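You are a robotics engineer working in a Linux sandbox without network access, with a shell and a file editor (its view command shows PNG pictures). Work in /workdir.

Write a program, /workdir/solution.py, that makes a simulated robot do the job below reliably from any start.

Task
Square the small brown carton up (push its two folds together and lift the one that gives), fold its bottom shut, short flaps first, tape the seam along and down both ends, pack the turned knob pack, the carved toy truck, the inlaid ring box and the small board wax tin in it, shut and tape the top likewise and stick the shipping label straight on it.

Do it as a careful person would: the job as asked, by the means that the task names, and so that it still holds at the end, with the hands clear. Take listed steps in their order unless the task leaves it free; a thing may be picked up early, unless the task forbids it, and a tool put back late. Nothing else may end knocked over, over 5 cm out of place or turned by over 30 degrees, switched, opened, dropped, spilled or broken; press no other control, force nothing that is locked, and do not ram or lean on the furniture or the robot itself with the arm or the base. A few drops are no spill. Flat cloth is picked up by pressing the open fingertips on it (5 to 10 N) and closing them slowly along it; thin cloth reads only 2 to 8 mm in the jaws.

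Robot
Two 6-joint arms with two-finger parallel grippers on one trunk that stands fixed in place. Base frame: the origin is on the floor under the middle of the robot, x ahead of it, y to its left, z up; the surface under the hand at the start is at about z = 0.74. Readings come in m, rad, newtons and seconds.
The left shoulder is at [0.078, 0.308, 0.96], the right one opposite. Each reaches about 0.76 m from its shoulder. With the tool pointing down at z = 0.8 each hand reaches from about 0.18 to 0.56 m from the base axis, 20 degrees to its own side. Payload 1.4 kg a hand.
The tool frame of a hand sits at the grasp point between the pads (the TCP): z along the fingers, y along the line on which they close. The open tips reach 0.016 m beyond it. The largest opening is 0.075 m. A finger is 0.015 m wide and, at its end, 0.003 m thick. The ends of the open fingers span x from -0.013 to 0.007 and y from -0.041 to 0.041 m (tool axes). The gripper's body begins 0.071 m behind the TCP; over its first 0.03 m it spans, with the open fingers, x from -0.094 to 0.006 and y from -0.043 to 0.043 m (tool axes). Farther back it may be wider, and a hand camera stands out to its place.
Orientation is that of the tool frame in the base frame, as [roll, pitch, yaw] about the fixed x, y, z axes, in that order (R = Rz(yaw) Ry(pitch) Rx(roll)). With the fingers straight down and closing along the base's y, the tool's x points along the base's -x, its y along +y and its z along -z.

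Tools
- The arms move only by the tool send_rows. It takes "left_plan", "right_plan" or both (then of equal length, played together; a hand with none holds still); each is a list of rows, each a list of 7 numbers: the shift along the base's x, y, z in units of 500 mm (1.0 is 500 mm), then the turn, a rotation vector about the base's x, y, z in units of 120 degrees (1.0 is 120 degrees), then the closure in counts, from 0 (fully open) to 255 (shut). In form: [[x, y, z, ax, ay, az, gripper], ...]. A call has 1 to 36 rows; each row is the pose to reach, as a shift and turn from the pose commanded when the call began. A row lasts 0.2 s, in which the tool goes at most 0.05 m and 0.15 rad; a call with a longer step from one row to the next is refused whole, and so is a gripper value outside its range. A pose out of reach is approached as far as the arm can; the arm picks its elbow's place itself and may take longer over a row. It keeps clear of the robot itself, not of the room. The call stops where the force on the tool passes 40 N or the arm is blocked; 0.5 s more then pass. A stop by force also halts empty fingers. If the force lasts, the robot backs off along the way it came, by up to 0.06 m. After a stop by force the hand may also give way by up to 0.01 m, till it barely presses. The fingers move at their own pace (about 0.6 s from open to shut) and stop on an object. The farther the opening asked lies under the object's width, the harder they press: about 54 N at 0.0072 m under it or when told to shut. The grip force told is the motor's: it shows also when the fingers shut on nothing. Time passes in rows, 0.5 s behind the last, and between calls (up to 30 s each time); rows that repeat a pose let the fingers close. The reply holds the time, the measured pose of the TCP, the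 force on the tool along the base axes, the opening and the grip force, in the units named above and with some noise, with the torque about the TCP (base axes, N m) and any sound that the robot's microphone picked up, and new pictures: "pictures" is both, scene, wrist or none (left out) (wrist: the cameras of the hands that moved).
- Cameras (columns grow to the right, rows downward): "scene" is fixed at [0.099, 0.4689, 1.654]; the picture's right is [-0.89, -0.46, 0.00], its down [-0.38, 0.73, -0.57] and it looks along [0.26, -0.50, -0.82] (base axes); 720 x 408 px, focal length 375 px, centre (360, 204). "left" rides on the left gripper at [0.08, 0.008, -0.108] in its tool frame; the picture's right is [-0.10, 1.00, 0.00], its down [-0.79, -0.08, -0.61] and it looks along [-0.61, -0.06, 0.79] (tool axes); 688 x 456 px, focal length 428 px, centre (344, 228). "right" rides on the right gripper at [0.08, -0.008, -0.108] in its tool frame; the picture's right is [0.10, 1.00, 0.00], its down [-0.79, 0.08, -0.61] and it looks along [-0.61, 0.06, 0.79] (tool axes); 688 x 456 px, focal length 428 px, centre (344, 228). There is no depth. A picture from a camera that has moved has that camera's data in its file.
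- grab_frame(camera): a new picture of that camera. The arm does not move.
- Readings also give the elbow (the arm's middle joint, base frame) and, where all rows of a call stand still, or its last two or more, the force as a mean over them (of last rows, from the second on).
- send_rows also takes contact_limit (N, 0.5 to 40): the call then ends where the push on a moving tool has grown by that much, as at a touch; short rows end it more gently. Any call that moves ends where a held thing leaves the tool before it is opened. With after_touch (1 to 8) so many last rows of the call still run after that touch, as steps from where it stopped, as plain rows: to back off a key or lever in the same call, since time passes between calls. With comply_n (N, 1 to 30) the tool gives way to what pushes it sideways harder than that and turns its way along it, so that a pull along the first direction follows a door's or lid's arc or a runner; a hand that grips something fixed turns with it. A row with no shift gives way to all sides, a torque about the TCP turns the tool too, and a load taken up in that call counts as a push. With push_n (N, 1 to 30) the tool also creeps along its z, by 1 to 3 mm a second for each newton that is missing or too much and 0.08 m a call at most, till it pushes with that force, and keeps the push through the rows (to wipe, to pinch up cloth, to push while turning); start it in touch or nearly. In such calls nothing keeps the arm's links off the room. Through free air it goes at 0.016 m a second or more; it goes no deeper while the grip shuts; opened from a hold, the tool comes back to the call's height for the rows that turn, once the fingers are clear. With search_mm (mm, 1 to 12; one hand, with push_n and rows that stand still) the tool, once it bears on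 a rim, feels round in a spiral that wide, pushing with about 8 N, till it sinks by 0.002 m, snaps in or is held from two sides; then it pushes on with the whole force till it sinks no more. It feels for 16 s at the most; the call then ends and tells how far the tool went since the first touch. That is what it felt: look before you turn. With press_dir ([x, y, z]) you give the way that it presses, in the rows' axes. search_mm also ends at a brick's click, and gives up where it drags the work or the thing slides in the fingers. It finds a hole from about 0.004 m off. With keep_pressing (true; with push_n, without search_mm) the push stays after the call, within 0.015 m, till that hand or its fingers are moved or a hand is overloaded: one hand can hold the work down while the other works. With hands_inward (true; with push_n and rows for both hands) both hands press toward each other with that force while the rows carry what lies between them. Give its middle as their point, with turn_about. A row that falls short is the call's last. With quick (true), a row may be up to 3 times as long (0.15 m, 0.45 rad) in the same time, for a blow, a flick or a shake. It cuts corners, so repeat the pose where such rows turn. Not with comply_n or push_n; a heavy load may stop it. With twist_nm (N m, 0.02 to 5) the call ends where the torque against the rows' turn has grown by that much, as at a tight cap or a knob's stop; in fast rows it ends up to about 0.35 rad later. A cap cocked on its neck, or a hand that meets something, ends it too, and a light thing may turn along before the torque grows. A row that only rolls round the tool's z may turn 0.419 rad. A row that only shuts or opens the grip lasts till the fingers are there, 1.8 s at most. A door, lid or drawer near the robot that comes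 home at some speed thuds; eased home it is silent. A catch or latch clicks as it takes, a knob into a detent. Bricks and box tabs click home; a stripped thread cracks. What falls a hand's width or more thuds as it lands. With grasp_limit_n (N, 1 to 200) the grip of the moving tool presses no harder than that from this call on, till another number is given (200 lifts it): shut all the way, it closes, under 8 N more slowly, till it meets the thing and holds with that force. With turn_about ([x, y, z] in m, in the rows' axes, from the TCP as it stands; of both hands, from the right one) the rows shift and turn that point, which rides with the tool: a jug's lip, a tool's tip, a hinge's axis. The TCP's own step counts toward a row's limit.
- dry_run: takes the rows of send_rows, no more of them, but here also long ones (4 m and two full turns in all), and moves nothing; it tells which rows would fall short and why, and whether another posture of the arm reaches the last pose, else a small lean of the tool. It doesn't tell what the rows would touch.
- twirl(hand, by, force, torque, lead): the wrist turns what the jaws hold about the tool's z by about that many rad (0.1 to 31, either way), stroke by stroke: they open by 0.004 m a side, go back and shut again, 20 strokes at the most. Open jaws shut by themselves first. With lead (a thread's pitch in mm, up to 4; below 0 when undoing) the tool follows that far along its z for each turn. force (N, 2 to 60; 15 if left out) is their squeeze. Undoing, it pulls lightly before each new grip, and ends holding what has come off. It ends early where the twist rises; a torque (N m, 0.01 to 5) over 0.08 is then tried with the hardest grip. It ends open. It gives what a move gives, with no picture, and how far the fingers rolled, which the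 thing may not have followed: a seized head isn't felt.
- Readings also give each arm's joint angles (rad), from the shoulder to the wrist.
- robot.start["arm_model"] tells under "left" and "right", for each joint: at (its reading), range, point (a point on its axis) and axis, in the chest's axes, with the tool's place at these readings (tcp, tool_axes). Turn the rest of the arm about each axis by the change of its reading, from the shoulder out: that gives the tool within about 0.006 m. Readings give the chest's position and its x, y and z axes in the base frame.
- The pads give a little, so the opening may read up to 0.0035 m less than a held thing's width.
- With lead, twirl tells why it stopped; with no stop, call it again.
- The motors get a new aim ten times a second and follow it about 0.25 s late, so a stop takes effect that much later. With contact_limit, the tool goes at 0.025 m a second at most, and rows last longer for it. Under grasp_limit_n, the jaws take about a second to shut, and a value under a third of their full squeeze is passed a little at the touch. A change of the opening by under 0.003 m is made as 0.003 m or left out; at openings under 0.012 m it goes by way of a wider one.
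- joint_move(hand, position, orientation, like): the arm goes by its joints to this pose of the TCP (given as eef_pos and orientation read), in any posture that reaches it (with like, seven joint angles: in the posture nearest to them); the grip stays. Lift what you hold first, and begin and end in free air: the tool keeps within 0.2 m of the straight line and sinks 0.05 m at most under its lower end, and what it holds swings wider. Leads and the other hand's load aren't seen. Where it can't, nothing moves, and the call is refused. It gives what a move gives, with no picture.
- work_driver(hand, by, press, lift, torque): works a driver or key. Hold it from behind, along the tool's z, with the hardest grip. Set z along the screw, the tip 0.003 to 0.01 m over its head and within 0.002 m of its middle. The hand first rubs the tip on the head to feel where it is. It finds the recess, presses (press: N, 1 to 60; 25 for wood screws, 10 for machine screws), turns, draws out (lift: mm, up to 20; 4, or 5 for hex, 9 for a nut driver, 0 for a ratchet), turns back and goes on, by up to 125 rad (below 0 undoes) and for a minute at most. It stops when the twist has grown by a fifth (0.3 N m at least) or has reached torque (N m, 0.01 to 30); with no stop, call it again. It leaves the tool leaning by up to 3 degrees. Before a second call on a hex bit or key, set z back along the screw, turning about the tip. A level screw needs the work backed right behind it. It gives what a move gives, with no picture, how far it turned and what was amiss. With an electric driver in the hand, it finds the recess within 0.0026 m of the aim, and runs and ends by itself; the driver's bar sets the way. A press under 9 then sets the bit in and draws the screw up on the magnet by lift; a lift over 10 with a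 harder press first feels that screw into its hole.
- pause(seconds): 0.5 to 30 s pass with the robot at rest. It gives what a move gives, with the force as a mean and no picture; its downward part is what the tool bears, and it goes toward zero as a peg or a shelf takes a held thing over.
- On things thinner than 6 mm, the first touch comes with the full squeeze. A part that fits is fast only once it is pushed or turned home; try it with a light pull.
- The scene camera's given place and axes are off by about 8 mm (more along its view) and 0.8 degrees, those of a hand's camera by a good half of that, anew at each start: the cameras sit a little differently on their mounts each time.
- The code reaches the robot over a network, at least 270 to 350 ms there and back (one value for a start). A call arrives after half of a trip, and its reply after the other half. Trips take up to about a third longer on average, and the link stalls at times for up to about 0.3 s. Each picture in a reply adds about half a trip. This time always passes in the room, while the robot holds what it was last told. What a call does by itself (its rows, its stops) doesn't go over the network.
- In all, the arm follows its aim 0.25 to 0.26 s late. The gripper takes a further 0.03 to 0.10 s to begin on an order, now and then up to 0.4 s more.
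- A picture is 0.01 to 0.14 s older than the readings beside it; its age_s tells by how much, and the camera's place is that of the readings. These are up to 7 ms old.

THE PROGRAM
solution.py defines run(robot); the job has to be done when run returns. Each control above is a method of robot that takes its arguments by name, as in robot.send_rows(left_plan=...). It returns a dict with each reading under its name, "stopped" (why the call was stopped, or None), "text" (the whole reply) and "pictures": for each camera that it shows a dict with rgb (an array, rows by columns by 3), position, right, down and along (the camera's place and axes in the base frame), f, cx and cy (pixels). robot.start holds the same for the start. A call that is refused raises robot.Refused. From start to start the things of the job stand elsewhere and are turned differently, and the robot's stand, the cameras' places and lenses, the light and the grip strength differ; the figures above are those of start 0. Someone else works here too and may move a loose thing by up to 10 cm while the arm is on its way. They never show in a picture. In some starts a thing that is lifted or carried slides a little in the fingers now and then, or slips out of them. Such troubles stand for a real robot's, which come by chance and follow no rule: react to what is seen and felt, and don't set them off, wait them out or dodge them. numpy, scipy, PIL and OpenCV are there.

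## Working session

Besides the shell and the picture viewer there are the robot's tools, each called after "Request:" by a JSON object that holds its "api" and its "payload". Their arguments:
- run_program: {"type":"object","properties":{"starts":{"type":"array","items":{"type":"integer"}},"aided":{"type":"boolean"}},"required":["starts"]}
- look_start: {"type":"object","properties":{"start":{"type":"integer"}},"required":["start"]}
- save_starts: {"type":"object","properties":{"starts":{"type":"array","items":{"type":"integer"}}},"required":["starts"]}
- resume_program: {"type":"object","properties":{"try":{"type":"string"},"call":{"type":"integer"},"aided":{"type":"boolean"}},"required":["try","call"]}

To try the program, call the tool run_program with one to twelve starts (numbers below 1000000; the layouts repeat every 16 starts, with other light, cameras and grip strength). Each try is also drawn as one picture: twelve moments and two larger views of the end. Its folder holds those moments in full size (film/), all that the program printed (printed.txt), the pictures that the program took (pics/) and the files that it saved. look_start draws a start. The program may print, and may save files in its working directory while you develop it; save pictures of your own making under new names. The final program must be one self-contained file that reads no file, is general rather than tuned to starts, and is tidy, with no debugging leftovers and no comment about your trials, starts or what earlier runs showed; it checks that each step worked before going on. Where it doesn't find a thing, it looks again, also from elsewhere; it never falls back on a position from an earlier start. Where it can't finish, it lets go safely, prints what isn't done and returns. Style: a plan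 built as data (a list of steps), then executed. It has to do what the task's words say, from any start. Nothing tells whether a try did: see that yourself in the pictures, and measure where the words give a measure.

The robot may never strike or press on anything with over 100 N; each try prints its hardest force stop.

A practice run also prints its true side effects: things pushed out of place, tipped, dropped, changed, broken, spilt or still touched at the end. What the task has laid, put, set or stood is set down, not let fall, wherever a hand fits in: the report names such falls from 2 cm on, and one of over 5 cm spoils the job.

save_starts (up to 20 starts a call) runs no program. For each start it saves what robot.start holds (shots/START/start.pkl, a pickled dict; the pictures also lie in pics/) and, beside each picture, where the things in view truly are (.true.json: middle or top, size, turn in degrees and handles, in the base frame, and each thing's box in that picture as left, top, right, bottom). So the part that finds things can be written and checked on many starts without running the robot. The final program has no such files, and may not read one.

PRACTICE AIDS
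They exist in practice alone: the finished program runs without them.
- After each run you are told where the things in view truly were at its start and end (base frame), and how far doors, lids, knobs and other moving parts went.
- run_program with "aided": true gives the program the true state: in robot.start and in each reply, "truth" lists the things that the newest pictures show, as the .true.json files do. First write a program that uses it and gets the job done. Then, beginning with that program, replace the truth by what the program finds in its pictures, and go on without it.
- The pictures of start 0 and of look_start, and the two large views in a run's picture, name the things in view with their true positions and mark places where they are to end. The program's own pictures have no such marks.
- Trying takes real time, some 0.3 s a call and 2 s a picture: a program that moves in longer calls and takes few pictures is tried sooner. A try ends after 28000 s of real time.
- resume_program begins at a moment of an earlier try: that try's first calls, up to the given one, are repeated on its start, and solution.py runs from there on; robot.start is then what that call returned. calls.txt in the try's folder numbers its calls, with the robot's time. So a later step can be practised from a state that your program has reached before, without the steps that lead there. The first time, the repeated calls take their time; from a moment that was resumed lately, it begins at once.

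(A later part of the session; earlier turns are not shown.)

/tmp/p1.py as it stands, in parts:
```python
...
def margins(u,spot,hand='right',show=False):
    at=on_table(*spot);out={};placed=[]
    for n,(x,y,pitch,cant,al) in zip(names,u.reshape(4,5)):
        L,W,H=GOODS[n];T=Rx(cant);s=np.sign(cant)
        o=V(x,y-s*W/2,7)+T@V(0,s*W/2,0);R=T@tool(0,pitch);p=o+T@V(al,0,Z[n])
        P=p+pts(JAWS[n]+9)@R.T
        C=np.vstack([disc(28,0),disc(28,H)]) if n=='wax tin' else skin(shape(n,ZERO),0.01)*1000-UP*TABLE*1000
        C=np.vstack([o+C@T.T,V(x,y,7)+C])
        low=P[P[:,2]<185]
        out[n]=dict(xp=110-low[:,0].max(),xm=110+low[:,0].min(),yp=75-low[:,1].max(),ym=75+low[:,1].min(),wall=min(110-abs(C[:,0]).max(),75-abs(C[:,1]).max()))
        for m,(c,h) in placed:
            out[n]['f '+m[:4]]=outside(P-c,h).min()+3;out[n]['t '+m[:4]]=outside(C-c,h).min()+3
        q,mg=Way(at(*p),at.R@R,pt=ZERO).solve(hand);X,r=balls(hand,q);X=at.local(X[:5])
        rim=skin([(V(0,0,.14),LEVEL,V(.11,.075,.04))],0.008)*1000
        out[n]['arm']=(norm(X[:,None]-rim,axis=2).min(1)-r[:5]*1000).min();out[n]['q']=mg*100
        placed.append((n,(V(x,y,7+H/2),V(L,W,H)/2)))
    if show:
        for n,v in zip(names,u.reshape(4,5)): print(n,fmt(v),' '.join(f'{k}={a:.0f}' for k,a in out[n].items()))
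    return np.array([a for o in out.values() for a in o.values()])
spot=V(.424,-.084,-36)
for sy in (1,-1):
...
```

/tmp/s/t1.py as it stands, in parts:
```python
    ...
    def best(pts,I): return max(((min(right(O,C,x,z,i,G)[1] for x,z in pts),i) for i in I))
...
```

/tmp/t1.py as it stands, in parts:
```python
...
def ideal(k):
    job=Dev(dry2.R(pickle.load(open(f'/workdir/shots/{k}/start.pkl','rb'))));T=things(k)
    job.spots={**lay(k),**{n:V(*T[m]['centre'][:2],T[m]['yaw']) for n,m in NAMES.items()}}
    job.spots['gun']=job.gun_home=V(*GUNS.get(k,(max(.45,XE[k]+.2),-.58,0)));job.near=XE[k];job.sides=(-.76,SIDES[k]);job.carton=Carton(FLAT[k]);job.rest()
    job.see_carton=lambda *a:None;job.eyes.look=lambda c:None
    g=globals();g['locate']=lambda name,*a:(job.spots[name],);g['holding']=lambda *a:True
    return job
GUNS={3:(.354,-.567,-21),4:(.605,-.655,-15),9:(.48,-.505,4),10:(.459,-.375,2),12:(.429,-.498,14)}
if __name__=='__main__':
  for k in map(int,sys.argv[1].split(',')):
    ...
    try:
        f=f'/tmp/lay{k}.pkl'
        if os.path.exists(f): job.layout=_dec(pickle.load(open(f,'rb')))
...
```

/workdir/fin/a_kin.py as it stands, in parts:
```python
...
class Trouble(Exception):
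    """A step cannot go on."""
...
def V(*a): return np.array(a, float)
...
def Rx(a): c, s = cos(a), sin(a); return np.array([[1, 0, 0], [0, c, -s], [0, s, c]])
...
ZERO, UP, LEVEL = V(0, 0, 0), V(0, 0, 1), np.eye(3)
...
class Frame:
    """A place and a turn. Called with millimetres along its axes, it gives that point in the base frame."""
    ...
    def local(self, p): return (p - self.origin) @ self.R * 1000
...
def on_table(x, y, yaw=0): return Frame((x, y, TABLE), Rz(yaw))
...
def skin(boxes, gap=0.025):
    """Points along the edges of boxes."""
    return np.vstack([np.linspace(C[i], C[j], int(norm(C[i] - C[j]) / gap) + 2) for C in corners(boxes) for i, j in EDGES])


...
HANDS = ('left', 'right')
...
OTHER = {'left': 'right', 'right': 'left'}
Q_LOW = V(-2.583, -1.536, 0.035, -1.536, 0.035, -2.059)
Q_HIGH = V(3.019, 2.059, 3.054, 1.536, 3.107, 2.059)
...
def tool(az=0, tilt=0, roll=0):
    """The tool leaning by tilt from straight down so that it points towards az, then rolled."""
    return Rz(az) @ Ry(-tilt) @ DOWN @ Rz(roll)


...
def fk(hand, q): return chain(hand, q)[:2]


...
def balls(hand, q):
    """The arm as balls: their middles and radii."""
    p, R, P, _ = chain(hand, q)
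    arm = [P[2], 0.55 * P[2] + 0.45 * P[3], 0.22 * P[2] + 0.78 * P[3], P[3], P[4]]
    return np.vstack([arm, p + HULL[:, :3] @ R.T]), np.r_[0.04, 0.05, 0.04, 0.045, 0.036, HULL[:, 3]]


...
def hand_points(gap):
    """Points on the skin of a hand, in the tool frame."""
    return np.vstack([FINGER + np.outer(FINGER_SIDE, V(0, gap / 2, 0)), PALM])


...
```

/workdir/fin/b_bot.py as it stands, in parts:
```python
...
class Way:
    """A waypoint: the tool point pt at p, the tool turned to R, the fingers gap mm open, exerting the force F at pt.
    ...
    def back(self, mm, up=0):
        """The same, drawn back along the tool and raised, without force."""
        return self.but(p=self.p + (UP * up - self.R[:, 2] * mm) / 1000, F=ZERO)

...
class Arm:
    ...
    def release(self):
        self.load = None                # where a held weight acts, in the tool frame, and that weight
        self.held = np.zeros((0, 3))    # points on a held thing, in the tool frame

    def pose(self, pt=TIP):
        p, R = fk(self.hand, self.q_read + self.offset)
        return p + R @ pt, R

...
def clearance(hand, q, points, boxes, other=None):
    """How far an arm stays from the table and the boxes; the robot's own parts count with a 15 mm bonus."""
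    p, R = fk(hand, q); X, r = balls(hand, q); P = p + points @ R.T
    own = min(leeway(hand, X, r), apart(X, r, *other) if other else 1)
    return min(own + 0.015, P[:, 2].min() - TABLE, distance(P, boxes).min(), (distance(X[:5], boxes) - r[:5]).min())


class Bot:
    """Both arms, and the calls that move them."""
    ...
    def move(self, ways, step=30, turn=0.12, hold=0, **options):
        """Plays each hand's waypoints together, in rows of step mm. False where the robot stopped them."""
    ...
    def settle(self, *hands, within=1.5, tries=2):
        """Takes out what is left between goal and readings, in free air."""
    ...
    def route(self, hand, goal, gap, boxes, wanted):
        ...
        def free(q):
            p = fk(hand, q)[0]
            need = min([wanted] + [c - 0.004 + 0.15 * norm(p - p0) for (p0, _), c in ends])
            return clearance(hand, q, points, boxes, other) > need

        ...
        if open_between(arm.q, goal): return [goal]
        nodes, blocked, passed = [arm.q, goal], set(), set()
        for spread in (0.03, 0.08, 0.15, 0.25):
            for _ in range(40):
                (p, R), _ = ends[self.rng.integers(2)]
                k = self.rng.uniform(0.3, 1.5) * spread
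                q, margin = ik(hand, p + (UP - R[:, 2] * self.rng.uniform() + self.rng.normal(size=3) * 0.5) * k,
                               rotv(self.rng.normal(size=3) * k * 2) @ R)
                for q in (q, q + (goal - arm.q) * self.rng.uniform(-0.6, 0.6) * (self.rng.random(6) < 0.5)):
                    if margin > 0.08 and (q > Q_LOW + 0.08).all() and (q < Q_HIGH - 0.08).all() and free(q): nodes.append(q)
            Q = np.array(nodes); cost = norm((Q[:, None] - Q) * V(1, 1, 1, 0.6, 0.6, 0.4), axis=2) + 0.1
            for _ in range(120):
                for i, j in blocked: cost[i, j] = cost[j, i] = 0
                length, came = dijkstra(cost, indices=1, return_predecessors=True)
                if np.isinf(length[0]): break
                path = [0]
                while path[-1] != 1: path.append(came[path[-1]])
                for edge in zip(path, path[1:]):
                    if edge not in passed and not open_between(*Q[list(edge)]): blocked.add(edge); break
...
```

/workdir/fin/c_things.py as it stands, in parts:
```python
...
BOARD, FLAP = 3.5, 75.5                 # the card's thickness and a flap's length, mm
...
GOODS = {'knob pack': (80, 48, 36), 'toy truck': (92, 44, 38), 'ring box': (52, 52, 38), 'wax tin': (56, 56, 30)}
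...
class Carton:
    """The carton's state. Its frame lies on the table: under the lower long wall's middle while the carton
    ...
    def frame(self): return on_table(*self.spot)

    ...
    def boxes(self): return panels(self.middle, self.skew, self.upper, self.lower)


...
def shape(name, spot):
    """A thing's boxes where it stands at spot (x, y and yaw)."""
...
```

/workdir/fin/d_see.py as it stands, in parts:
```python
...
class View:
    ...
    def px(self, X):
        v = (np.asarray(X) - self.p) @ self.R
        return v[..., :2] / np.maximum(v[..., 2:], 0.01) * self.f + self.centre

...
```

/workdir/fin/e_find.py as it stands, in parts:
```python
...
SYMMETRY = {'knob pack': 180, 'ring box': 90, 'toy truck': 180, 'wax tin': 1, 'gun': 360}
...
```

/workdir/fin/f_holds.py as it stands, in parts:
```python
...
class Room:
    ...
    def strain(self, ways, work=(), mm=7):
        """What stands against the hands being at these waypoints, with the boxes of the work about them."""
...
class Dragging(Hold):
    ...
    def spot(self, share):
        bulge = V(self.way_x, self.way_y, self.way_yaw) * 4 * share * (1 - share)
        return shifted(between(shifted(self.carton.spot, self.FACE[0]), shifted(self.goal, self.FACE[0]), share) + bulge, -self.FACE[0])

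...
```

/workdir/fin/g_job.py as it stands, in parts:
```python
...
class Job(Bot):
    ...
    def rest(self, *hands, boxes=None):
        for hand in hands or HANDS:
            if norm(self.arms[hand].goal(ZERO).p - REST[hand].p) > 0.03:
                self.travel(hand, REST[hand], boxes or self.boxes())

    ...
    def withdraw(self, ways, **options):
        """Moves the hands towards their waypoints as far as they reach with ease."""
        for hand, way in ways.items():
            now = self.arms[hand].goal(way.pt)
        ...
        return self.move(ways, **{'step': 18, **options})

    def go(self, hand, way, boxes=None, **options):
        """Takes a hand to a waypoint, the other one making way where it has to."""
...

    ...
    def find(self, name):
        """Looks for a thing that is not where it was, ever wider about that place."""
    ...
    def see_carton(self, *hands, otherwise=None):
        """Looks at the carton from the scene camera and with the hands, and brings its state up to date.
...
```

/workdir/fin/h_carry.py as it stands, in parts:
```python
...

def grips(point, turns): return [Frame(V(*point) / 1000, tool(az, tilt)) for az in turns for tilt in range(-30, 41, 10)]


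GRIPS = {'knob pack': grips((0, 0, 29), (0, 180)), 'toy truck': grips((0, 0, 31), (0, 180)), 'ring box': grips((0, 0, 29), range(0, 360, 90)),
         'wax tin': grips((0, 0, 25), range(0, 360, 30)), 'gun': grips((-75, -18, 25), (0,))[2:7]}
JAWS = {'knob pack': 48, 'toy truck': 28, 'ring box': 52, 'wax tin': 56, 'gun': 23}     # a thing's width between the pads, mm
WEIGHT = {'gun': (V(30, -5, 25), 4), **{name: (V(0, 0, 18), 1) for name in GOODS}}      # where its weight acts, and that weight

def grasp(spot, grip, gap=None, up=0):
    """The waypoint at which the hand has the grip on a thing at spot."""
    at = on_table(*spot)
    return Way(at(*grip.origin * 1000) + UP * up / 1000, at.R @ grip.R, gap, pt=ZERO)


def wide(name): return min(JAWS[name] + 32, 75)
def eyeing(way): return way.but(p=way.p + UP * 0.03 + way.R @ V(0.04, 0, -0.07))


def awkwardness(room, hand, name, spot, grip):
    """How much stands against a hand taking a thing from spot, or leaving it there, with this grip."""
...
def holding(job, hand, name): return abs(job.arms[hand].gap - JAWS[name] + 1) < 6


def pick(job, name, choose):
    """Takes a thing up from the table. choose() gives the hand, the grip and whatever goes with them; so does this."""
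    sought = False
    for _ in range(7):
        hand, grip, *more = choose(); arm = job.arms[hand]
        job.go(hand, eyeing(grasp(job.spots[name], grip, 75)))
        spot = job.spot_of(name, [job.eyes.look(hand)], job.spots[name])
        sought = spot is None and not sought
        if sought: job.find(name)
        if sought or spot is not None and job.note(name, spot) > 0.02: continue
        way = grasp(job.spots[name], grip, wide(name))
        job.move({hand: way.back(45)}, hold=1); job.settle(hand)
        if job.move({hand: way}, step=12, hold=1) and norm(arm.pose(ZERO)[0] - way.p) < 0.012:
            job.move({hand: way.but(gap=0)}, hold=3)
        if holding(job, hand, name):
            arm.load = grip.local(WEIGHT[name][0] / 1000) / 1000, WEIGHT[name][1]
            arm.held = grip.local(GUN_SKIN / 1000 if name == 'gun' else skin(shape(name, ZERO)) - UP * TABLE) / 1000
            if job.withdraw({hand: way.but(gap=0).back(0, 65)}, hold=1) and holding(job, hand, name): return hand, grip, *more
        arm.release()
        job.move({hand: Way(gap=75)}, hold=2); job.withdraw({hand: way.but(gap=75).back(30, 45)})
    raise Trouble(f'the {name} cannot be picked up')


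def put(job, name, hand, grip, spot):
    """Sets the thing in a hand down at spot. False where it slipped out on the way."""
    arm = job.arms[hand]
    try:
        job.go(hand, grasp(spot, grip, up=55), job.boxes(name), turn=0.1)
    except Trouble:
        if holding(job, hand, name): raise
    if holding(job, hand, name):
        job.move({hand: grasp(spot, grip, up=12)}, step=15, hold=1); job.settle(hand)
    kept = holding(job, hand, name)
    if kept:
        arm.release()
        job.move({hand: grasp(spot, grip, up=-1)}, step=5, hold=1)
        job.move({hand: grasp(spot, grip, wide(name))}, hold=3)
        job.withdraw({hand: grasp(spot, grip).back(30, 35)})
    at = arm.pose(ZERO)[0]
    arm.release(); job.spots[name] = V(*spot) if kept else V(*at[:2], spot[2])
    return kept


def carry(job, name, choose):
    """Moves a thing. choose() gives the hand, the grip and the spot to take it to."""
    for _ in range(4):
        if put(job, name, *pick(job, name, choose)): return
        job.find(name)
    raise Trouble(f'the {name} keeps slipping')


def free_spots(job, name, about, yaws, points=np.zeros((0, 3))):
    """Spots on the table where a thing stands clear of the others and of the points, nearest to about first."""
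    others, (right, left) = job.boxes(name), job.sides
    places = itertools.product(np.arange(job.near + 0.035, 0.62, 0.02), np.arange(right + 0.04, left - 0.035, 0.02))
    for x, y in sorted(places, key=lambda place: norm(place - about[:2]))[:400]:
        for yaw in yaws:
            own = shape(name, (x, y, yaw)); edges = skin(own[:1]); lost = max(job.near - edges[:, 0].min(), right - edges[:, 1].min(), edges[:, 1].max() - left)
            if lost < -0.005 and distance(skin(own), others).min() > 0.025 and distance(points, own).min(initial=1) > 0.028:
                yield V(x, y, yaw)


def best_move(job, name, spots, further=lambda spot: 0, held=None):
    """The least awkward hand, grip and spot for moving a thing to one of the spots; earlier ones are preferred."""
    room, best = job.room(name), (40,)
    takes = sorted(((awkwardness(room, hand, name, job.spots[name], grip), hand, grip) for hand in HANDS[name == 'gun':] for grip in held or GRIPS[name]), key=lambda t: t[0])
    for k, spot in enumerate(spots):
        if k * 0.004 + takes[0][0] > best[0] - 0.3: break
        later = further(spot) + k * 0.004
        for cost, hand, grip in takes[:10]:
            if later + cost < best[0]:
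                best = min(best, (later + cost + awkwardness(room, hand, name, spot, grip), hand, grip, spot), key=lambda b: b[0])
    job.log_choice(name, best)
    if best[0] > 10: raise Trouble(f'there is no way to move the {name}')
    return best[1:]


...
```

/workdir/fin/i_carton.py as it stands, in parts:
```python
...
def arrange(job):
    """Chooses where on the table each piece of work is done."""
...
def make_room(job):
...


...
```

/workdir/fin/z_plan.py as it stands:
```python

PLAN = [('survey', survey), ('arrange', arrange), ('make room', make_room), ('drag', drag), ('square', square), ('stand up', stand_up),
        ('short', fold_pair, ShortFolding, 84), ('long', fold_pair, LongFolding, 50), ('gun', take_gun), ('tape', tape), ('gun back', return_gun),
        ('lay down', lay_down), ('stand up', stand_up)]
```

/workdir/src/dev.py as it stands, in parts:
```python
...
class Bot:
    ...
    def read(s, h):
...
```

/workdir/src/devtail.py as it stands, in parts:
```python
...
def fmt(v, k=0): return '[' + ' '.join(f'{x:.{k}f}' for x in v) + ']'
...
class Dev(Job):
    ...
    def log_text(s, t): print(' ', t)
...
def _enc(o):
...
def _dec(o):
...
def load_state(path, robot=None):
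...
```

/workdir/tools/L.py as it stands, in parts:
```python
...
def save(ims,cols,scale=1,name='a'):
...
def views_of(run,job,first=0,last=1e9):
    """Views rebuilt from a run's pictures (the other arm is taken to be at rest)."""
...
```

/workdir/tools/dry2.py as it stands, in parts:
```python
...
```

View /workdir/start0/pics/000_scene.png

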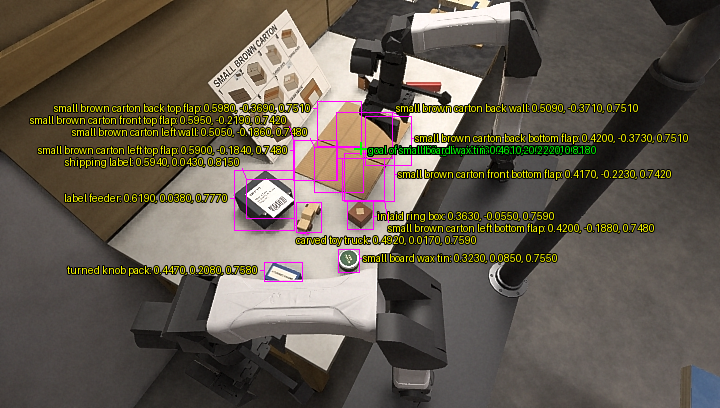

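```bash
cd /workdir; python3 - <<'E'
s=open('fin/h_carry.py').read()
s=s.replace('''def grips(point, turns): return [Frame(V(*point) / 1000, tool(az, tilt)) for az in turns for tilt in range(-30, 41, 10)]


GRIPS = {'knob pack': grips((0, 0, 29), (0, 180)), 'toy truck': grips((0, 0, 31), (0, 180)), 'ring box': grips((0, 0, 29), range(0, 360, 90)),
         'wax tin': grips((0, 0, 25), range(0, 360, 30)), 'gun': grips((-75, -18, 25), (0,))[2:7]}
''','''TAKEN_AT = {'knob pack': V(0, 0, 29), 'toy truck': V(0, 0, 31), 'ring box': V(0, 0, 29), 'wax tin': V(0, 0, 25), 'gun': V(-75, -18, 25)}
''')
s=s.replace('''def grasp(spot, grip''','''def grips(name, tilts):
    """The tool's places on a thing, at these tilts and from each side that the thing can be taken from."""
    return [Frame(TAKEN_AT[name] / 1000, tool(az, tilt)) for az in range(0, 360, max(SYMMETRY[name], 30)) for tilt in tilts]


def grasp(spot, grip''')
s=s.replace('''def best_move(job, name, spots, further=lambda spot: 0, held=None):''','''def best_move(job, name, spots, further=lambda spot: 0):''')
s=s.replace('''    takes = sorted(((awkwardness(room, hand, name, job.spots[name], grip), hand, grip) for hand in HANDS[name == 'gun':] for grip in held or GRIPS[name]), key=lambda t: t[0])
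''','''    hands, tilts = (['right'], range(-10, 31, 10)) if name == 'gun' else (HANDS, range(-30, 41, 10))
    takes = sorted(((awkwardness(room, hand, name, job.spots[name], grip), hand, grip) for hand in hands for grip in grips(name, tilts)), key=lambda t: t[0])
''')
s=s.replace('''        for cost, hand, grip in takes[:10]:
            if later + cost < best[0]:''','''        for cost, hand, grip in takes:
            if later + cost < min(best[0], 10):''')
open('fin/h_carry.py','w').write(s)
open('fin/k_pack.py','w').write('''
# ---------------------------------------------------------------- packing

# Each thing's x and y in the carton, and the hand's lean along and across the carton that keeps it off the walls.
SLOTS = {'knob pack': (62, -41, 42, -21), 'toy truck': (-18, 44, -10, 20), 'ring box': (71, 39, 39, 19), 'wax tin': (-19, -36, -10, -18)}
OVER_FLAPS = 195        # mm


def in_slot(carton, name, gap=None, up=0, aside=ZERO):
    """The waypoint at which a held thing stands on one of its bottom edges in its slot."""
    at, (x, y, lean, cant) = carton.frame, SLOTS[name]
    edge = V(0, math.copysign(GOODS[name][1] / 2, cant), 0)
    return Way(at(*V(x, y, 2 * BOARD + up) + aside - edge + Rx(cant) @ (edge + TAKEN_AT[name])), at.R @ Rx(cant) @ tool(0, lean), gap, pt=ZERO)


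def packing_takes(job, name):
    """A function that gives the awkwardness, hand and grip of the best way to take a thing from a spot into its slot."""
    room, about = job.room(name), job.room(name, 'carton')
    inside = {hand: norm([about.strain({hand: in_slot(job.carton, name, 30, up)}) for up in (0, OVER_FLAPS)]) for hand in HANDS}
    takes = [(hand, grip) for hand in HANDS if inside[hand] < max(3, min(inside.values()) + 0.1) for grip in grips(name, SLOTS[name][2:3])]
    return lambda spot: min(((inside[hand] + awkwardness(room, hand, name, spot, grip), hand, grip) for hand, grip in takes), key=lambda t: t[0])


def hand_over(job, name):
    """Moves a thing to where the hand that reaches its slot can take it, unless it is there."""
    take = packing_takes(job, name)
    job.log_text(f'{name} direct {take(job.spots[name])[0]:.1f} {take(job.spots[name])[1]}')
    if take(job.spots[name])[0] > 2.5:
        yaws = range(-90, 90, 30)[:max(1, SYMMETRY[name] // 30)]
        carry(job, name, lambda: best_move(job, name, free_spots(job, name, V(0.3, 0.06), yaws), lambda spot: take(spot)[0]))


def lower_in(job, name, hand):
    """Lowers the thing in a hand into its slot and lets it go. Where it meets something, it tries beside that."""
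    arm, outward = job.arms[hand], np.sign(V(*SLOTS[name][:2], 0))
    def way(*step): return in_slot(job.carton, name, *step)

    for aside in (ZERO, outward * V(-6, -6, 0), outward * 6, outward * V(-6, 6, 0)):
        job.move({hand: way(None, OVER_FLAPS, aside)}, step=20, hold=1); job.settle(hand)
        job.move({hand: way(None, 55, aside)}, step=12, hold=1); job.settle(hand)
        job.move({hand: way(None, 8, aside)}, step=7, hold=1)
        job.log_text(f'{name} miss {fmt(job.carton.frame.local(arm.pose(ZERO)[0]) - job.carton.frame.local(way(None, 8, aside).p))}')
        if arm.pose(ZERO)[0][2] < way(None, 18).p[2] or not holding(job, hand, name): break
    arm.release()
    job.move({hand: way(None, -2, aside)}, step=4, hold=1)
    job.move({hand: way(JAWS[name] + 9, 0, aside)}, hold=3)
    job.move({hand: [way(None, 40, aside), way(None, OVER_FLAPS - 10, aside)]}, step=14)


def pack(job, name):
    for _ in range(4):
        hand_over(job, name)
        hand, grip = pick(job, name, lambda: packing_takes(job, name)(job.spots[name])[1:])
        if bring(job, name, hand, in_slot(job.carton, name, None, OVER_FLAPS)):
            del job.spots[name]
            lower_in(job, name, hand)
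            return job.see_carton(hand)
        job.find(name)
    raise Trouble(f'the {name} keeps slipping')
''')
s=open('fin/h_carry.py').read()
a=s.index('def put(job');b=s.index('def carry(job')
s=s[:a]+'''def lost(job, name, hand):
    """Whether a thing has slipped out of the hand. It is then taken to lie below that hand."""
    if holding(job, hand, name): return False
    job.arms[hand].release()
    job.spots[name] = V(*job.arms[hand].pose(ZERO)[0][:2], 0)
    return True


def bring(job, name, hand, way):
    """Takes the hand that holds a thing to a waypoint. False where the thing slipped out on the way."""
    try:
        job.go(hand, way, job.boxes(name), turn=0.1)
    except Trouble:
        if holding(job, hand, name): raise
    return not lost(job, name, hand)


def put(job, name, hand, grip, spot):
    """Sets the thing in a hand down at spot. False where it slipped out on the way."""
    if not bring(job, name, hand, grasp(spot, grip, up=55)): return False
    job.move({hand: grasp(spot, grip, up=12)}, step=15, hold=1); job.settle(hand)
    if lost(job, name, hand): return False
    job.arms[hand].release()
    job.move({hand: grasp(spot, grip, up=-1)}, step=5, hold=1)
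    job.move({hand: grasp(spot, grip, wide(name))}, hold=3)
    job.withdraw({hand: grasp(spot, grip).back(30, 35)})
    job.spots[name] = V(*spot)
    return True


'''+s[b:]
s=s.replace("own = shape(name, (x, y, yaw)); edges = skin(own[:1]); lost = max(","own = shape(name, (x, y, yaw)); edges = skin(own[:1]); overhang = max(").replace("if lost < -0.005 and","if overhang < -0.005 and")
open('fin/h_carry.py','w').write(s)
open('fin/z_plan.py','w').write('''
PLAN = [('survey', survey), ('arrange', arrange), ('make room', make_room), ('drag', drag), ('square', square), ('stand up', stand_up),
        ('short', fold_pair, ShortFolding, 84), ('long', fold_pair, LongFolding, 50), ('gun', take_gun), ('tape', tape), ('gun back', return_gun),
        ('lay down', lay_down), ('stand up', stand_up), *[(name, pack, name) for name in GOODS],
        ('short', fold_pair, ShortFolding, 84), ('long', fold_pair, LongFolding, 50), ('gun', take_gun), ('tape', tape), ('gun back', return_gun)]
''')
E
sleep 120; cat /tmp/o1.txt /tmp/o2.txt | grep -v "Dragging\|Squaring\|Raising\|^  \[" | cut -c1-150
```

```text
== 0
  layout [425 -95 -71] [416 -86 -40] [444 -70 -82] [453 -68 -91] [0.4]
  wax tin #2 0.0 left tilt0 [323 85 -37] [317 140 -37]
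  toy truck #17 5.0 left tilt40 [492 17 97] [557 180 97]
  ring box #32 0.0 left tilt10 [363 -55 -13] [337 240 -13]
Traceback (most recent call last):
  File "/tmp/t1.py", line 20, in <module>
    make_room(job);drag(job);job.carton=Carton(job.layout.flat);globals()["pin_lower_layer"]=lambda *a:True;square(job);job.left.gap=2;T0=Arm.take;Arm
                                                                                                            ~~~~~~^^^^^
  File "<string>", line 1582, in square
TypeError: ideal.<locals>.<lambda>() got an unexpected keyword argument 'otherwise'
== 8
  layout [459 -96 -80] [415 -94 -41] [420 -93 -84] [428 -98 -93] [0.4]
  knob pack #2 0.1 left tilt20 [491 68 -153] [475 220 -153]
  wax tin #17 0.0 left tilt0 [309 -29 -174] [355 240 -174]
Traceback (most recent call last):
  File "/tmp/t1.py", line 20, in <module>
    make_room(job);drag(job);job.carton=Carton(job.layout.flat);globals()["pin_lower_layer"]=lambda *a:True;square(job);job.left.gap=2;T0=Arm.take;Arm
                                                                                                            ~~~~~~^^^^^
  File "<string>", line 1582, in square
TypeError: ideal.<locals>.<lambda>() got an unexpected keyword argument 'otherwise'
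```

```bash
cd /workdir; sed -i 's/job.see_carton=lambda \*a:None/job.see_carton=lambda *a,**k:None/' /tmp/t1.py; cat > /tmp/t2.py <<'E'
src=open('/tmp/t1.py').read();exec(src[:src.index("if __name__")])
for k in map(int,sys.argv[1].split(',')):
    print('==',k,flush=True);job=ideal(k);t=time.time();job.log_hold=lambda h:None
    try:
        f=f'/tmp/lay{k}.pkl'
        if os.path.exists(f): job.layout=_dec(pickle.load(open(f,'rb')))
        else: arrange(job);pickle.dump(_enc(job.layout),open(f,'wb'))
        f=f'/tmp/layspots{k}.pkl'
        if os.path.exists(f): job.spots=pickle.load(open(f,'rb'))
        else: make_room(job);pickle.dump(job.spots,open(f,'wb'))
        job.carton=Carton(job.layout.standing,False,90,lower=[90]*4);job.log_text=lambda t:'miss' in t or print(' ',t)
        for n in GOODS: pack(job,n)
    except Trouble as e: print('TROUBLE',e)
    print('  cpu',round(time.time()-t),'t',round(job.reply['time_s']),flush=True)
E
export OMP_NUM_THREADS=1 OPENBLAS_NUM_THREADS=1; (python3 /tmp/t2.py 0,1,2,3,4,5,6,7 > /tmp/o1.txt 2>&1 &) ; (python3 /tmp/t2.py 8,9,10,11,12,13,14,15 > /tmp/o2.txt 2>&1 &); sleep 200; cat /tmp/o1.txt /tmp/o2.txt | cut -c1-150
```

```text
== 0
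  wax tin #2 0.0 left tilt0 [323 85 -37] [317 140 -37]
  toy truck #17 5.0 left tilt40 [492 17 97] [557 180 97]
  ring box #32 0.0 left tilt10 [363 -55 -13] [337 240 -13]
  knob pack direct 3.0 left
  knob pack #47 0.7 left tilt10 [447 208 -175] [417 140 -90]
  toy truck direct 50.0 right
  toy truck #79 17.8 left tilt0 [557 180 97] [277 40 -90]
TROUBLE there is no way to move the toy truck
  cpu 6 t 157
== 1
  layout [444 -230 -96] [417 -151 -40] [413 -191 -80] [427 -178 -93] [24.6 0.5]
  gun #2 0.0 right tilt10 [450 -580 0] [475 -640 -20]
  knob pack direct 50.0 right
  knob pack #17 1.0 left tilt0 [403 174 168] [395 220 60]
  toy truck direct 8.4 right
  toy truck #50 9.3 left tilt30 [285 207 125] [235 -80 60]
TROUBLE the right hand finds no free way
  cpu 44 t 150
== 2
  layout [462 -109 -84] [415 -94 -41] [420 -93 -84] [428 -98 -93] [0.3]
  toy truck #2 0.1 left tilt20 [490 38 -88] [492 120 2]
  wax tin #17 0.0 left tilt0 [343 -40 71] [352 100 71]
  ring box #32 0.1 left tilt30 [458 -61 90] [512 200 90]
  gun #47 0.1 right tilt20 [497 -580 0] [492 -640 0]
  knob pack direct 1.1 left
  toy truck direct 50.0 right
  toy truck #80 10.2 left tilt40 [492 120 2] [352 -260 -60]
TROUBLE there is no way to move the toy truck
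  cpu 26 t 163
== 3
  layout [409 -271 -98] [409 -154 -37] [373 -137 -65] [372 -134 -81] [31.7 2.3 6.5]
  ring box #2 2.2 left tilt30 [394 2 -19] [381 60 -19]
  toy truck #17 0.0 left tilt10 [278 -17 30] [261 40 30]
  gun #32 0.9 right tilt10 [354 -567 -21] [361 -700 0]
  knob pack direct 9.2 right
  knob pack #47 4.9 left tilt10 [520 119 -159] [321 260 -90]
  toy truck direct 0.0 right
  ring box direct 4.3 right
  ring box #98 0.7 left tilt20 [381 60 -19] [401 60 -30]
  wax tin direct 15.6 right
  wax tin #131 40.0
TROUBLE there is no way to move the wax tin
  cpu 39 t 262
== 4
  layout [496 -94 -86] [440 -98 -40] [457 -83 -80] [460 -77 -91] [0.3]
  knob pack #2 0.0 left tilt10 [507 102 6] [500 160 6]
  ring box #17 1.5 left tilt40 [643 96 84] [600 180 129]
  toy truck #32 0.0 left tilt0 [375 83 -32] [400 140 -77]
  wax tin #47 0.1 left tilt20 [384 -74 106] [460 240 106]
  knob pack direct 4.5 left
  knob pack #62 3.5 left tilt10 [500 160 6] [500 120 0]
  toy truck direct 50.0 right
  toy truck #94 8.2 right tilt30 [400 140 -77] [380 -280 -90]
TROUBLE the right hand finds no free way
  cpu 30 t 205
== 5
  layout [416 -146 -63] [413 -75 -42] [406 -109 -86] [391 -100 -88] [1.4]
  wax tin #2 0.0 left tilt0 [306 38 174] [259 80 174]
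  ring box #17 0.1 left tilt20 [390 -49 95] [459 200 95]
  knob pack direct 3.4 left
  knob pack #32 0.4 left tilt30 [393 264 19] [259 180 -90]
  toy truck direct 50.0 right
  toy truck #64 1.7 right tilt30 [366 133 -175] [279 -180 -90]
TROUBLE the right hand finds no free way
  cpu 26 t 149
== 6
  layout [404 -118 -62] [416 -122 -39] [418 -146 -83] [432 -109 -93] [1.2]
  knob pack direct 50.9 right
  knob pack #2 4.3 left tilt20 [580 222 -155] [277 300 -90]
  toy truck direct 50.0 right
  toy truck #35 5.1 left tilt0 [362 194 -80] [297 180 0]
  ring box direct 50.0 right
  ring box #70 0.1 left tilt0 [465 209 36] [317 180 -30]
  wax tin direct 16.1 right
  wax tin #103 40.0
TROUBLE there is no way to move the wax tin
  cpu 24 t 226
== 7
== 8
  knob pack #2 0.1 left tilt20 [491 68 -153] [475 220 -153]
  wax tin #17 0.0 left tilt0 [309 -29 -174] [355 240 -174]
  knob pack direct 3.1 left
  knob pack #32 1.5 left tilt10 [475 220 -153] [475 220 -90]
  toy truck direct 50.0 right
  toy truck #64 7.6 right tilt20 [386 133 -110] [335 -280 -90]
TROUBLE the right hand finds no free way
  cpu 9 t 151
== 9
  layout [429 -105 -73] [415 -89 -41] [433 -76 -83] [433 -71 -90] [0.3]
  gun #2 0.0 right tilt10 [480 -505 4] [481 -560 20]
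  knob pack direct 13.3 left
  knob pack #17 1.0 left tilt0 [320 332 -18] [381 240 -60]
  toy truck direct 4.4 right
  toy truck #49 1.4 left tilt30 [323 158 -51] [261 60 -90]
  ring box direct 9.2 right
  ring box #82 0.4 left tilt0 [426 146 -104] [321 140 -30]
  wax tin direct 69.0 right
  wax tin #115 40.0
TROUBLE there is no way to move the wax tin
  cpu 29 t 234
== 10
  layout [433 -109 -74] [414 -105 -42] [409 -107 -85] [385 -112 -89] [0.3]
  knob pack #2 0.4 left tilt20 [471 86 -10] [525 200 -55]
  gun #17 0.0 right tilt0 [459 -375 2] [405 -520 -20]
  knob pack direct 3.9 left
  knob pack #32 2.1 left tilt10 [525 200 -55] [265 80 -90]
  toy truck direct 50.0 right
  toy truck #64 0.9 left tilt10 [350 192 -113] [305 100 -30]
TROUBLE the right hand finds no free way
  cpu 28 t 173
== 11
  layout [440 -264 -98] [417 -142 -38] [418 -141 -73] [419 -137 -87] [4.2 0.8]
  ring box #2 0.0 right tilt0 [397 -7 8] [355 40 8]
  gun #17 0.1 right tilt20 [450 -580 0] [495 -640 0]
  knob pack direct 2.7 right
  knob pack #32 1.9 left tilt0 [455 115 -174] [275 220 -90]
  toy truck direct 50.0 right
  toy truck #65 0.4 left tilt10 [394 197 -9] [255 100 0]
  ring box direct 11.8 right
  ring box #98 0.4 left tilt40 [355 40 8] [315 80 -30]
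  wax tin direct 64.9 right
  wax tin #131 40.0
TROUBLE there is no way to move the wax tin
  cpu 30 t 270
== 12
  layout [451 -199 -88] [417 -103 -40] [430 -112 -82] [429 -112 -92] [0.3]
  gun #2 0.0 right tilt10 [429 -498 14] [470 -620 -20]
  knob pack direct 2.0 left
  toy truck direct 50.0 right
  toy truck #35 0.1 left tilt10 [283 240 55] [250 20 60]
TROUBLE the right hand finds no free way
  cpu 26 t 114
== 13
  layout [441 -258 -96] [416 -151 -40] [430 -186 -84] [427 -180 -93] [3.4 0.4]
  gun #2 0.0 right tilt10 [450 -580 0] [479 -660 -20]
  knob pack direct 50.0 right
  knob pack #17 0.5 left tilt30 [492 197 -53] [439 140 0]
  toy truck direct 50.0 right
  toy truck #50 7.5 left tilt0 [309 204 162] [239 -40 60]
  ring box direct 8.5 right
  ring box #83 1.8 left tilt30 [356 40 169] [379 140 -30]
  wax tin direct 14.3 right
  wax tin #116 40.0
TROUBLE there is no way to move the wax tin
  cpu 41 t 245
== 14
```

```bash
cd /workdir; cat /tmp/o1.txt /tmp/o2.txt | grep -A1 "== \(7\|14\|15\)" | cut -c1-150; cat > /tmp/v.py <<'E'
exec(open('/workdir/tools/L.py').read())
import pickle
ims=[]
for run in ('064_start0','064_start3','064_start4'):
    job=load_state(f'/workdir/runs/{run}/s1.pkl');at=on_table(*job.spots['toy truck'])
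    vs=[v for v in views_of(run,job) if v.camera!='scene']
    c=[]
    for v in vs:
        u=v.px(at(0,0,18));d=norm(v.p-at.origin)
        if 70<u[0]<610 and 70<u[1]<330: c.append((d,u,v))
    for d,u,v in sorted(c,key=lambda c:c[0])[:2]:
        r=int(26/d*1.1);im=cv2.getRectSubPix(v.rgb,(2*r,2*r),(float(u[0]),float(u[1])));ims.append(cv2.resize(im,(300,300),interpolation=cv2.INTER_CUBIC))
save(ims,3)
E
python3 /tmp/v.py
```

```text
== 7
  layout [465 -108 -84] [415 -94 -41] [421 -93 -84] [428 -98 -93] [0.3]
--
== 14
  layout [453 -162 -92] [421 -124 -38] [435 -115 -80] [431 -111 -91] [2.9 0.4]
--
== 15
  layout [436 -100 -79] [415 -92 -41] [427 -91 -83] [428 -95 -93] [0.4]
```

View /workdir/pics/a.png

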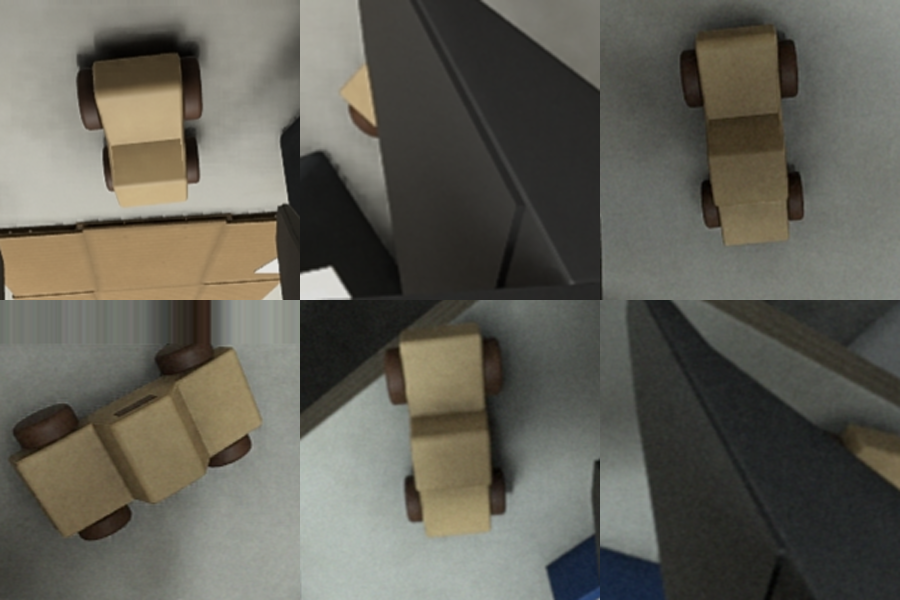

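```bash
cd /workdir; pkill -f t2.py; python3 - <<'E'
s=open('/tmp/p1.py').read();s=s[:s.index('spot=V(.424')]
s+='''
spot=V(.415,-.094,-41)
for sy in (1,-1):
  for swap in (1,-1):
    u0=np.array([(-6,38*sy,12,18*sy,25),(-6,-42*sy,3,-18*sy,6),(76,-38*sy*swap,36,-18*sy*swap,-8),(74,36*sy*swap,36,18*sy*swap,0)],float).ravel()
    f=least_squares(lambda u:np.r_[np.exp(-margins(u,spot,'left')/5)*8,u[3::5]/40,np.maximum(abs(u[4::5])-V(24,6,10,3),0),np.maximum(V(10,2)-u[[2,7]],0)],u0,max_nfev=40);print(sy,swap,round(f.cost,2))
    margins(f.x,spot,'left',show=True)
'''
s=s.replace("for k,a in out[n].items()))","for k,a in out[n].items() if a<14))")
open('/tmp/p2.py','w').write(s)
E
python3 /tmp/p2.py
```

```text
1 1 177.14
knob pack [10 32 23 12 27] xm=2 yp=8 q=4
toy truck [12 -46 17 -23 14] xm=0 wall=7 f knob=11 arm=9 q=1
ring box [83 -41 39 -20 -10] xp=9 yp=13 ym=8 wall=1 f knob=6 f toy =14 t toy =1
wax tin [79 40 43 21 -3] xp=13 yp=6 ym=10 wall=3 t knob=3 f toy =6 f ring=4
1 -1 233.94
knob pack [9 32 22 12 26] xm=2 yp=8 q=3
toy truck [13 -50 16 -23 11] xm=-0 ym=13 wall=3 arm=12 q=1
ring box [78 47 37 23 -10] xp=9 yp=4 ym=14 wall=2 f knob=10 t knob=5 f toy =12 arm=12
wax tin [79 -24 41 -9 -3] xp=9 ym=5 wall=3 f knob=8 f toy =8 t toy =-1 f ring=0
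-1 1 198.29
knob pack [8 -40 20 -21 26] xp=13 xm=3 ym=11 wall=11 arm=11 q=5
toy truck [13 20 18 -2 15] xm=-0 yp=7 q=1
ring box [83 47 43 23 -3] xp=10 yp=5 ym=11 wall=1 f knob=10 f toy =6 t toy =1 arm=12
wax tin [77 -34 39 -15 -3] xp=7 ym=5 wall=5 t knob=4 f toy =3 t toy =7 f ring=6
-1 -1 251.41
knob pack [13 -37 22 -20 25] xp=12 xm=5 ym=14 arm=13 q=6
toy truck [10 39 19 8 17] xm=-1 yp=5 wall=14 q=0
ring box [82 -47 42 -23 -10] yp=12 ym=5 wall=2 t knob=6 f toy =5 arm=13
wax tin [82 38 48 19 3] xp=8 yp=4 ym=11 wall=0 f knob=7 t toy =0 f ring=3
```

```bash
cd /workdir; python3 - <<'E'
s=open('fin/k_pack.py').read()
a=s.index('def hand_over');b=s.index('def lower_in')
s=s[:a]+'''def hand_over(job, name):
    """Moves a thing, in up to two goes, to where a hand that reaches its slot can take it."""
    take, room = packing_takes(job, name), job.room(name)
    def direct(spot): return take(spot)[0]
    def by_right(spot): return min(direct(spot), 1.5 + min(awkwardness(room, 'right', name, spot, grip) for grip in grips(name, (10, 30))))

    for about, further, enough in ((V(0.3, 0.08), by_right, 3.5), (V(0.33, -0.3), direct, 2.5)):
        job.log_text(f'{name} {further.__name__} {further(job.spots[name]):.1f}')
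        if further(job.spots[name]) > enough:
            carry(job, name, lambda: best_move(job, name, free_spots(job, name, about, range(-180, 180, 30)), further))


'''+s[b:]
s=s.replace('''    edge = V(0,''','''    lean = np.interp(up, (65, OVER_FLAPS), (lean, max(lean, 10)))
    edge = V(0,''').replace('OVER_FLAPS = 195','OVER_FLAPS = 200')
open('fin/k_pack.py','w').write(s)
s=open('fin/h_carry.py').read()
s=s.replace('''        job.go(hand, eyeing(grasp(job.spots[name], grip, 75)))''','''        job.rest(OTHER[hand])
        job.go(hand, eyeing(grasp(job.spots[name], grip, 75)))''')
open('fin/h_carry.py','w').write(s)
E
export OMP_NUM_THREADS=1 OPENBLAS_NUM_THREADS=1; (python3 /tmp/t2.py 0,1,2,3,4,5,6,7 > /tmp/o1.txt 2>&1 &) ; (python3 /tmp/t2.py 8,9,10,11,12,13,14,15 > /tmp/o2.txt 2>&1 &); sleep 170; cat /tmp/o1.txt /tmp/o2.txt | sed 's/knob pack/K/;s/toy truck/T/;s/ring box/R/;s/wax tin/W/;s/by_right/b/;s/direct/d/;s/#[0-9]* //;s/\[[-0-9 ]*\] \[/[/' | tr -d '\n' | sed 's/==/\n==/g;s/  */ /g'
```

```text
== 0 K b 3.3 K d 3.3 K 4.6 left tilt40 [317 -260 120]TROUBLE the left hand finds no free way cpu 3 t 17
== 1 K b 50.0 K 0.3 left tilt10 [395 160 -150] K d 0.1 T b 4.3 T 0.2 left tilt0 [275 120 150] T d 0.1 R b 8.0 R 1.9 left tilt40 [255 120 0] R d 0.1 W b 1.8 W d 9.3 W 9.3 right tilt10 [335 -300 -180]TROUBLE the right hand finds no free way cpu 46 t 226
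== 2 K b 1.4 K d 1.4 T b 50.0 T 3.9 left tilt10 [352 220 60] T d 50.0 T 0.3 right tilt40 [352 -300 -60]TROUBLE the right hand finds no free way cpu 9 t 87
== 3 K b 9.2 K 4.3 left tilt10 [421 160 -150] K d 0.5 T b 0.0 T d 0.0 R b 1.6 R d 4.3 R 0.2 right tilt20 [321 -300 -30]TROUBLE the right hand finds no free way cpu 6 t 124
== 4 K b 4.7 K 3.8 left tilt10 [500 120 0] K d 3.6 K 40.0TROUBLE there is no way to move the K cpu 7 t 28
== 5 K b 3.4 K d 3.4 K 3.7 left tilt40 [319 -260 -60]TROUBLE the left hand finds no free way cpu 5 t 18
== 6 K b 51.5 K 1.6 left tilt20 [277 160 90] K d 3.1 K 1.7 right tilt20 [337 -300 60]TROUBLE the right hand finds no free way cpu 9 t 52
== 7 K b 1.5 K d 1.5 T b 50.0 T 2.6 left tilt0 [335 220 -120] T d 50.0 T 0.3 right tilt40 [335 -300 120]TROUBLE the right hand finds no free way cpu 7 t 88
== 8 K b 3.3 K d 3.3 K 40.0TROUBLE there is no way to move the K cpu 2 t 6
== 9 K b 13.5 K 1.3 left tilt20 [261 80 -90] K d 1.1 T b 4.4 T 1.6 left tilt10 [281 80 -120] T d 10.2 T 0.0 right tilt0 [321 -300 -180]TROUBLE the right hand finds no free way cpu 7 t 114
== 10 K b 4.2 K 1.6 left tilt10 [305 80 30] K d 14.6 K 4.3 right tilt10 [305 -280 -60]TROUBLE the right hand finds no free way cpu 7 t 51
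== 11 K b 2.7 K d 2.7 K 2.9 right tilt40 [335 -300 -120]TROUBLE the right hand finds no free way cpu 6 t 20
== 12 K b 2.2 K d 2.2 T b 3.0 T d 50.0 T 1.6 right tilt30 [330 -300 -60]TROUBLE the right hand finds no free way cpu 7 t 64
== 13 K b 50.0 K 0.7 left tilt30 [439 140 0] K d 0.2 T b 50.0 T 1.6 left tilt0 [319 160 -120] T d 50.0 T 0.2 right tilt20 [319 -300 150]TROUBLE the right hand finds no free way cpu 13 t 120
== 14 K b 50.7 K 1.8 left tilt10 [255 20 -120] K d 11.7 K 0.9 right tilt0 [315 -300 -120]TROUBLE the right hand finds no free way cpu 7 t 52
== 15 K b 5.0 K 1.7 left tilt20 [275 100 90] K d 1.3 T b 50.0 T 1.5 left tilt0 [295 80 -150] T d 9.7 T 0.0 right tilt0 [335 -300 -180]TROUBLE the right hand finds no free way cpu 10 t 114
```

```bash
cd /workdir; cat > /tmp/t3.py <<'E'
src=open('/tmp/t2.py').read()
src=src.replace("for k in map(","""R0=Bot.route
def rt(s,hand,goal,gap,boxes,wanted):
    try: return R0(s,hand,goal,gap,boxes,wanted)
    except Trouble:
        arm=s.arms[hand];other=balls(OTHER[hand],s.arms[OTHER[hand]].q);pts=np.vstack([hand_points(gap/1000),arm.held])
        for q in (arm.q,goal): print('   ',fmt(np.degrees(q)),fmt(fk(hand,q)[0]*1000),round(clearance(hand,q,pts,boxes,other)*1000))
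        print('   ',[round(clearance(hand,q,pts,boxes,other)*1000) for q in np.linspace(arm.q,goal,9)],len(arm.held),fmt(abs(arm.held).max(0)*1000) if len(arm.held) else '')
        raise
Bot.route=rt
for k in map(""")
exec(src)
E
python3 /tmp/t3.py 9,15,11 | cut -c1-140
```

```text
== 9
  knob pack by_right 13.5
  knob pack #2 1.3 left tilt20 [320 332 -18] [261 80 -90]
  knob pack direct 1.1
  toy truck by_right 4.4
  toy truck #34 1.6 left tilt10 [323 158 -51] [281 80 -120]
  toy truck direct 10.2
  toy truck #48 0.0 right tilt0 [281 80 -120] [321 -300 -180]
    [60 54 58 68 90 -0] [281 80 836] 56
    [0 17 122 41 90 0] [321 -300 826] 48
    [56, -2, -1, -1, -1, -1, -1, -1, 48] 44 [46 22 31]
TROUBLE the right hand finds no free way
  cpu 9 t 114
== 15
  knob pack by_right 5.0
  knob pack #2 1.7 left tilt20 [485 249 -161] [275 100 90]
  knob pack direct 1.3
  toy truck by_right 50.0
  toy truck #34 1.5 left tilt0 [359 179 120] [295 80 -150]
  toy truck direct 9.7
  toy truck #48 0.0 right tilt0 [295 80 -150] [335 -300 -180]
    [56 55 57 68 90 26] [295 80 836] 36
    [0 20 118 42 90 0] [335 -300 826] 38
    [36, -1, -1, -2, -1, -1, -2, 2, 38] 44 [46 22 31]
TROUBLE the right hand finds no free way
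  cpu 10 t 114
== 11
  knob pack by_right 2.7
  knob pack direct 2.7
  knob pack #2 2.9 right tilt40 [455 115 -174] [335 -300 -120]
    [52 55 62 33 117 38] [455 115 834] 41
    [-15 5 141 21 52 -71] [335 -300 824] 53
    [41, -14, -7, -1, 2, -2, -1, 20, 53] 44 [49 24 48]
TROUBLE the right hand finds no free way
  cpu 7 t 20
```

```bash
cd /workdir; python3 - <<'E'
s=open('fin/b_bot.py').read()
s=s.replace('''                for q in (q, q + (goal - arm.q) * self.rng.uniform(-0.6, 0.6) * (self.rng.random(6) < 0.5)):
                    if margin > 0.08 and (q > Q_LOW + 0.08).all() and (q < Q_HIGH - 0.08).all() and free(q): nodes.append(q)
''','''                raised = arm.q + (goal - arm.q) * np.clip(self.rng.uniform(-0.3, 1.3), 0, 1) + V(0, -2.2, self.rng.uniform(-1, 1), 0, 0, 0) * k
                near = (q, q + (goal - arm.q) * self.rng.uniform(-0.6, 0.6) * (self.rng.random(6) < 0.5)) if margin > 0.08 else ()
                nodes += [q for q in (raised, *near) if (q > Q_LOW + 0.08).all() and (q < Q_HIGH - 0.08).all() and free(q)]
''')
open('fin/b_bot.py','w').write(s)
s=open('fin/k_pack.py').read()
a=s.index('    for about, further, enough');b=s.index('def lower_in')
s=s[:a]+'''    for about, further in ((V(0.3, 0.08), by_right), (V(0.33, -0.2), direct)):
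        def choose(): return best_move(job, name, free_spots(job, name, about, range(-180, 180, 30)), further)
        job.log_text(f'{name} {further.__name__} {further(job.spots[name]):.1f}')
        if further(job.spots[name]) > 4: carry(job, name, choose)


'''+s[b:]
open('fin/k_pack.py','w').write(s)
E
cat > /tmp/all.sh <<'E'
export OMP_NUM_THREADS=1 OPENBLAS_NUM_THREADS=1; python3 /tmp/t2.py 0,1,2,3,4,5,6,7 > /tmp/o1.txt 2>&1 & python3 /tmp/t2.py 8,9,10,11,12,13,14,15 > /tmp/o2.txt 2>&1; wait; cat /tmp/o1.txt /tmp/o2.txt | sed 's/knob pack/K/;s/toy truck/T/;s/ring box/R/;s/wax tin/W/;s/. by_right.*//;s/direct/d/;s/#[0-9]* //;s/\[[-0-9 ]*\] \[/[/;s/eft tilt//;s/ight tilt//' | tr -d '\n' | sed 's/==/\n==/g;s/  */ /g'
E
bash /tmp/all.sh
```

```text
== 0 K d 3.3 T 2.6 l40 [277 40 90]TROUBLE the left hand finds no free way cpu 6 t 55
== 1 K 0.3 l10 [395 160 -150] K d 0.1 T 0.2 l0 [275 120 150] T d 0.1 R 1.9 l40 [255 120 0] R d 0.1TROUBLE the right hand finds no free way cpu 13 t 169
== 2 K d 1.4 T 3.9 l10 [352 220 60] T d 50.0 T 0.5 r40 [392 -280 -30]TROUBLE the right hand finds no free way cpu 11 t 87
== 3 K 4.3 l10 [421 160 -150] K d 0.5 T d 0.0 R d 4.3 R 0.5 r30 [301 -260 60]TROUBLE the right hand finds no free way cpu 10 t 123
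== 4 K 3.8 l10 [500 120 0] K d 3.6 T 1.6 l10 [400 120 0] T d 50.0 T 0.2 r30 [380 -280 90]TROUBLE the right hand finds no free way cpu 14 t 111
== 5 K d 3.4 T d 50.0 T 0.3 r30 [319 -220 -90]TROUBLE the right hand finds no free way cpu 5 t 64
== 6 K 1.6 l20 [277 160 90] K d 3.1TROUBLE the right hand finds no free way cpu 7 t 37
== 7 K d 1.5 T 2.6 l0 [335 220 -120] T d 50.0 T 0.5 r40 [335 -280 120]TROUBLE the right hand finds no free way cpu 8 t 89
== 8 K d 3.3 T 1.7 l10 [375 120 -180] T d 50.0 T 0.2 r30 [335 -260 -90]TROUBLE the right hand finds no free way cpu 9 t 88
== 9 K 1.3 l20 [261 80 -90] K d 1.1TROUBLE the left hand finds no free way cpu 5 t 42
== 10 K 1.6 l10 [305 80 30]TROUBLE the left hand finds no free way cpu 11 t 19
== 11 K d 2.7 T 0.2 l0 [275 120 -30] T d 0.0 R 0.4 l40 [315 80 -30] R d 0.1TROUBLE the right hand finds no free way cpu 11 t 144
== 12 K d 2.2 T d 50.0 T 1.8 r30 [310 -240 90]TROUBLE the right hand finds no free way cpu 8 t 64
== 13 K 0.7 l30 [439 140 0] K d 0.2 T 1.6 l0 [319 160 -120] T d 50.0 T 0.6 r20 [279 -280 -90]TROUBLE the right hand finds no free way cpu 10 t 119
== 14 K 1.8 l10 [255 20 -120] K d 11.7 K 1.6 r10 [315 -280 -120]TROUBLE the right hand finds no free way cpu 11 t 39
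== 15 K 1.7 l20 [275 100 90] K d 1.3TROUBLE the left hand finds no free way cpu 7 t 44
```

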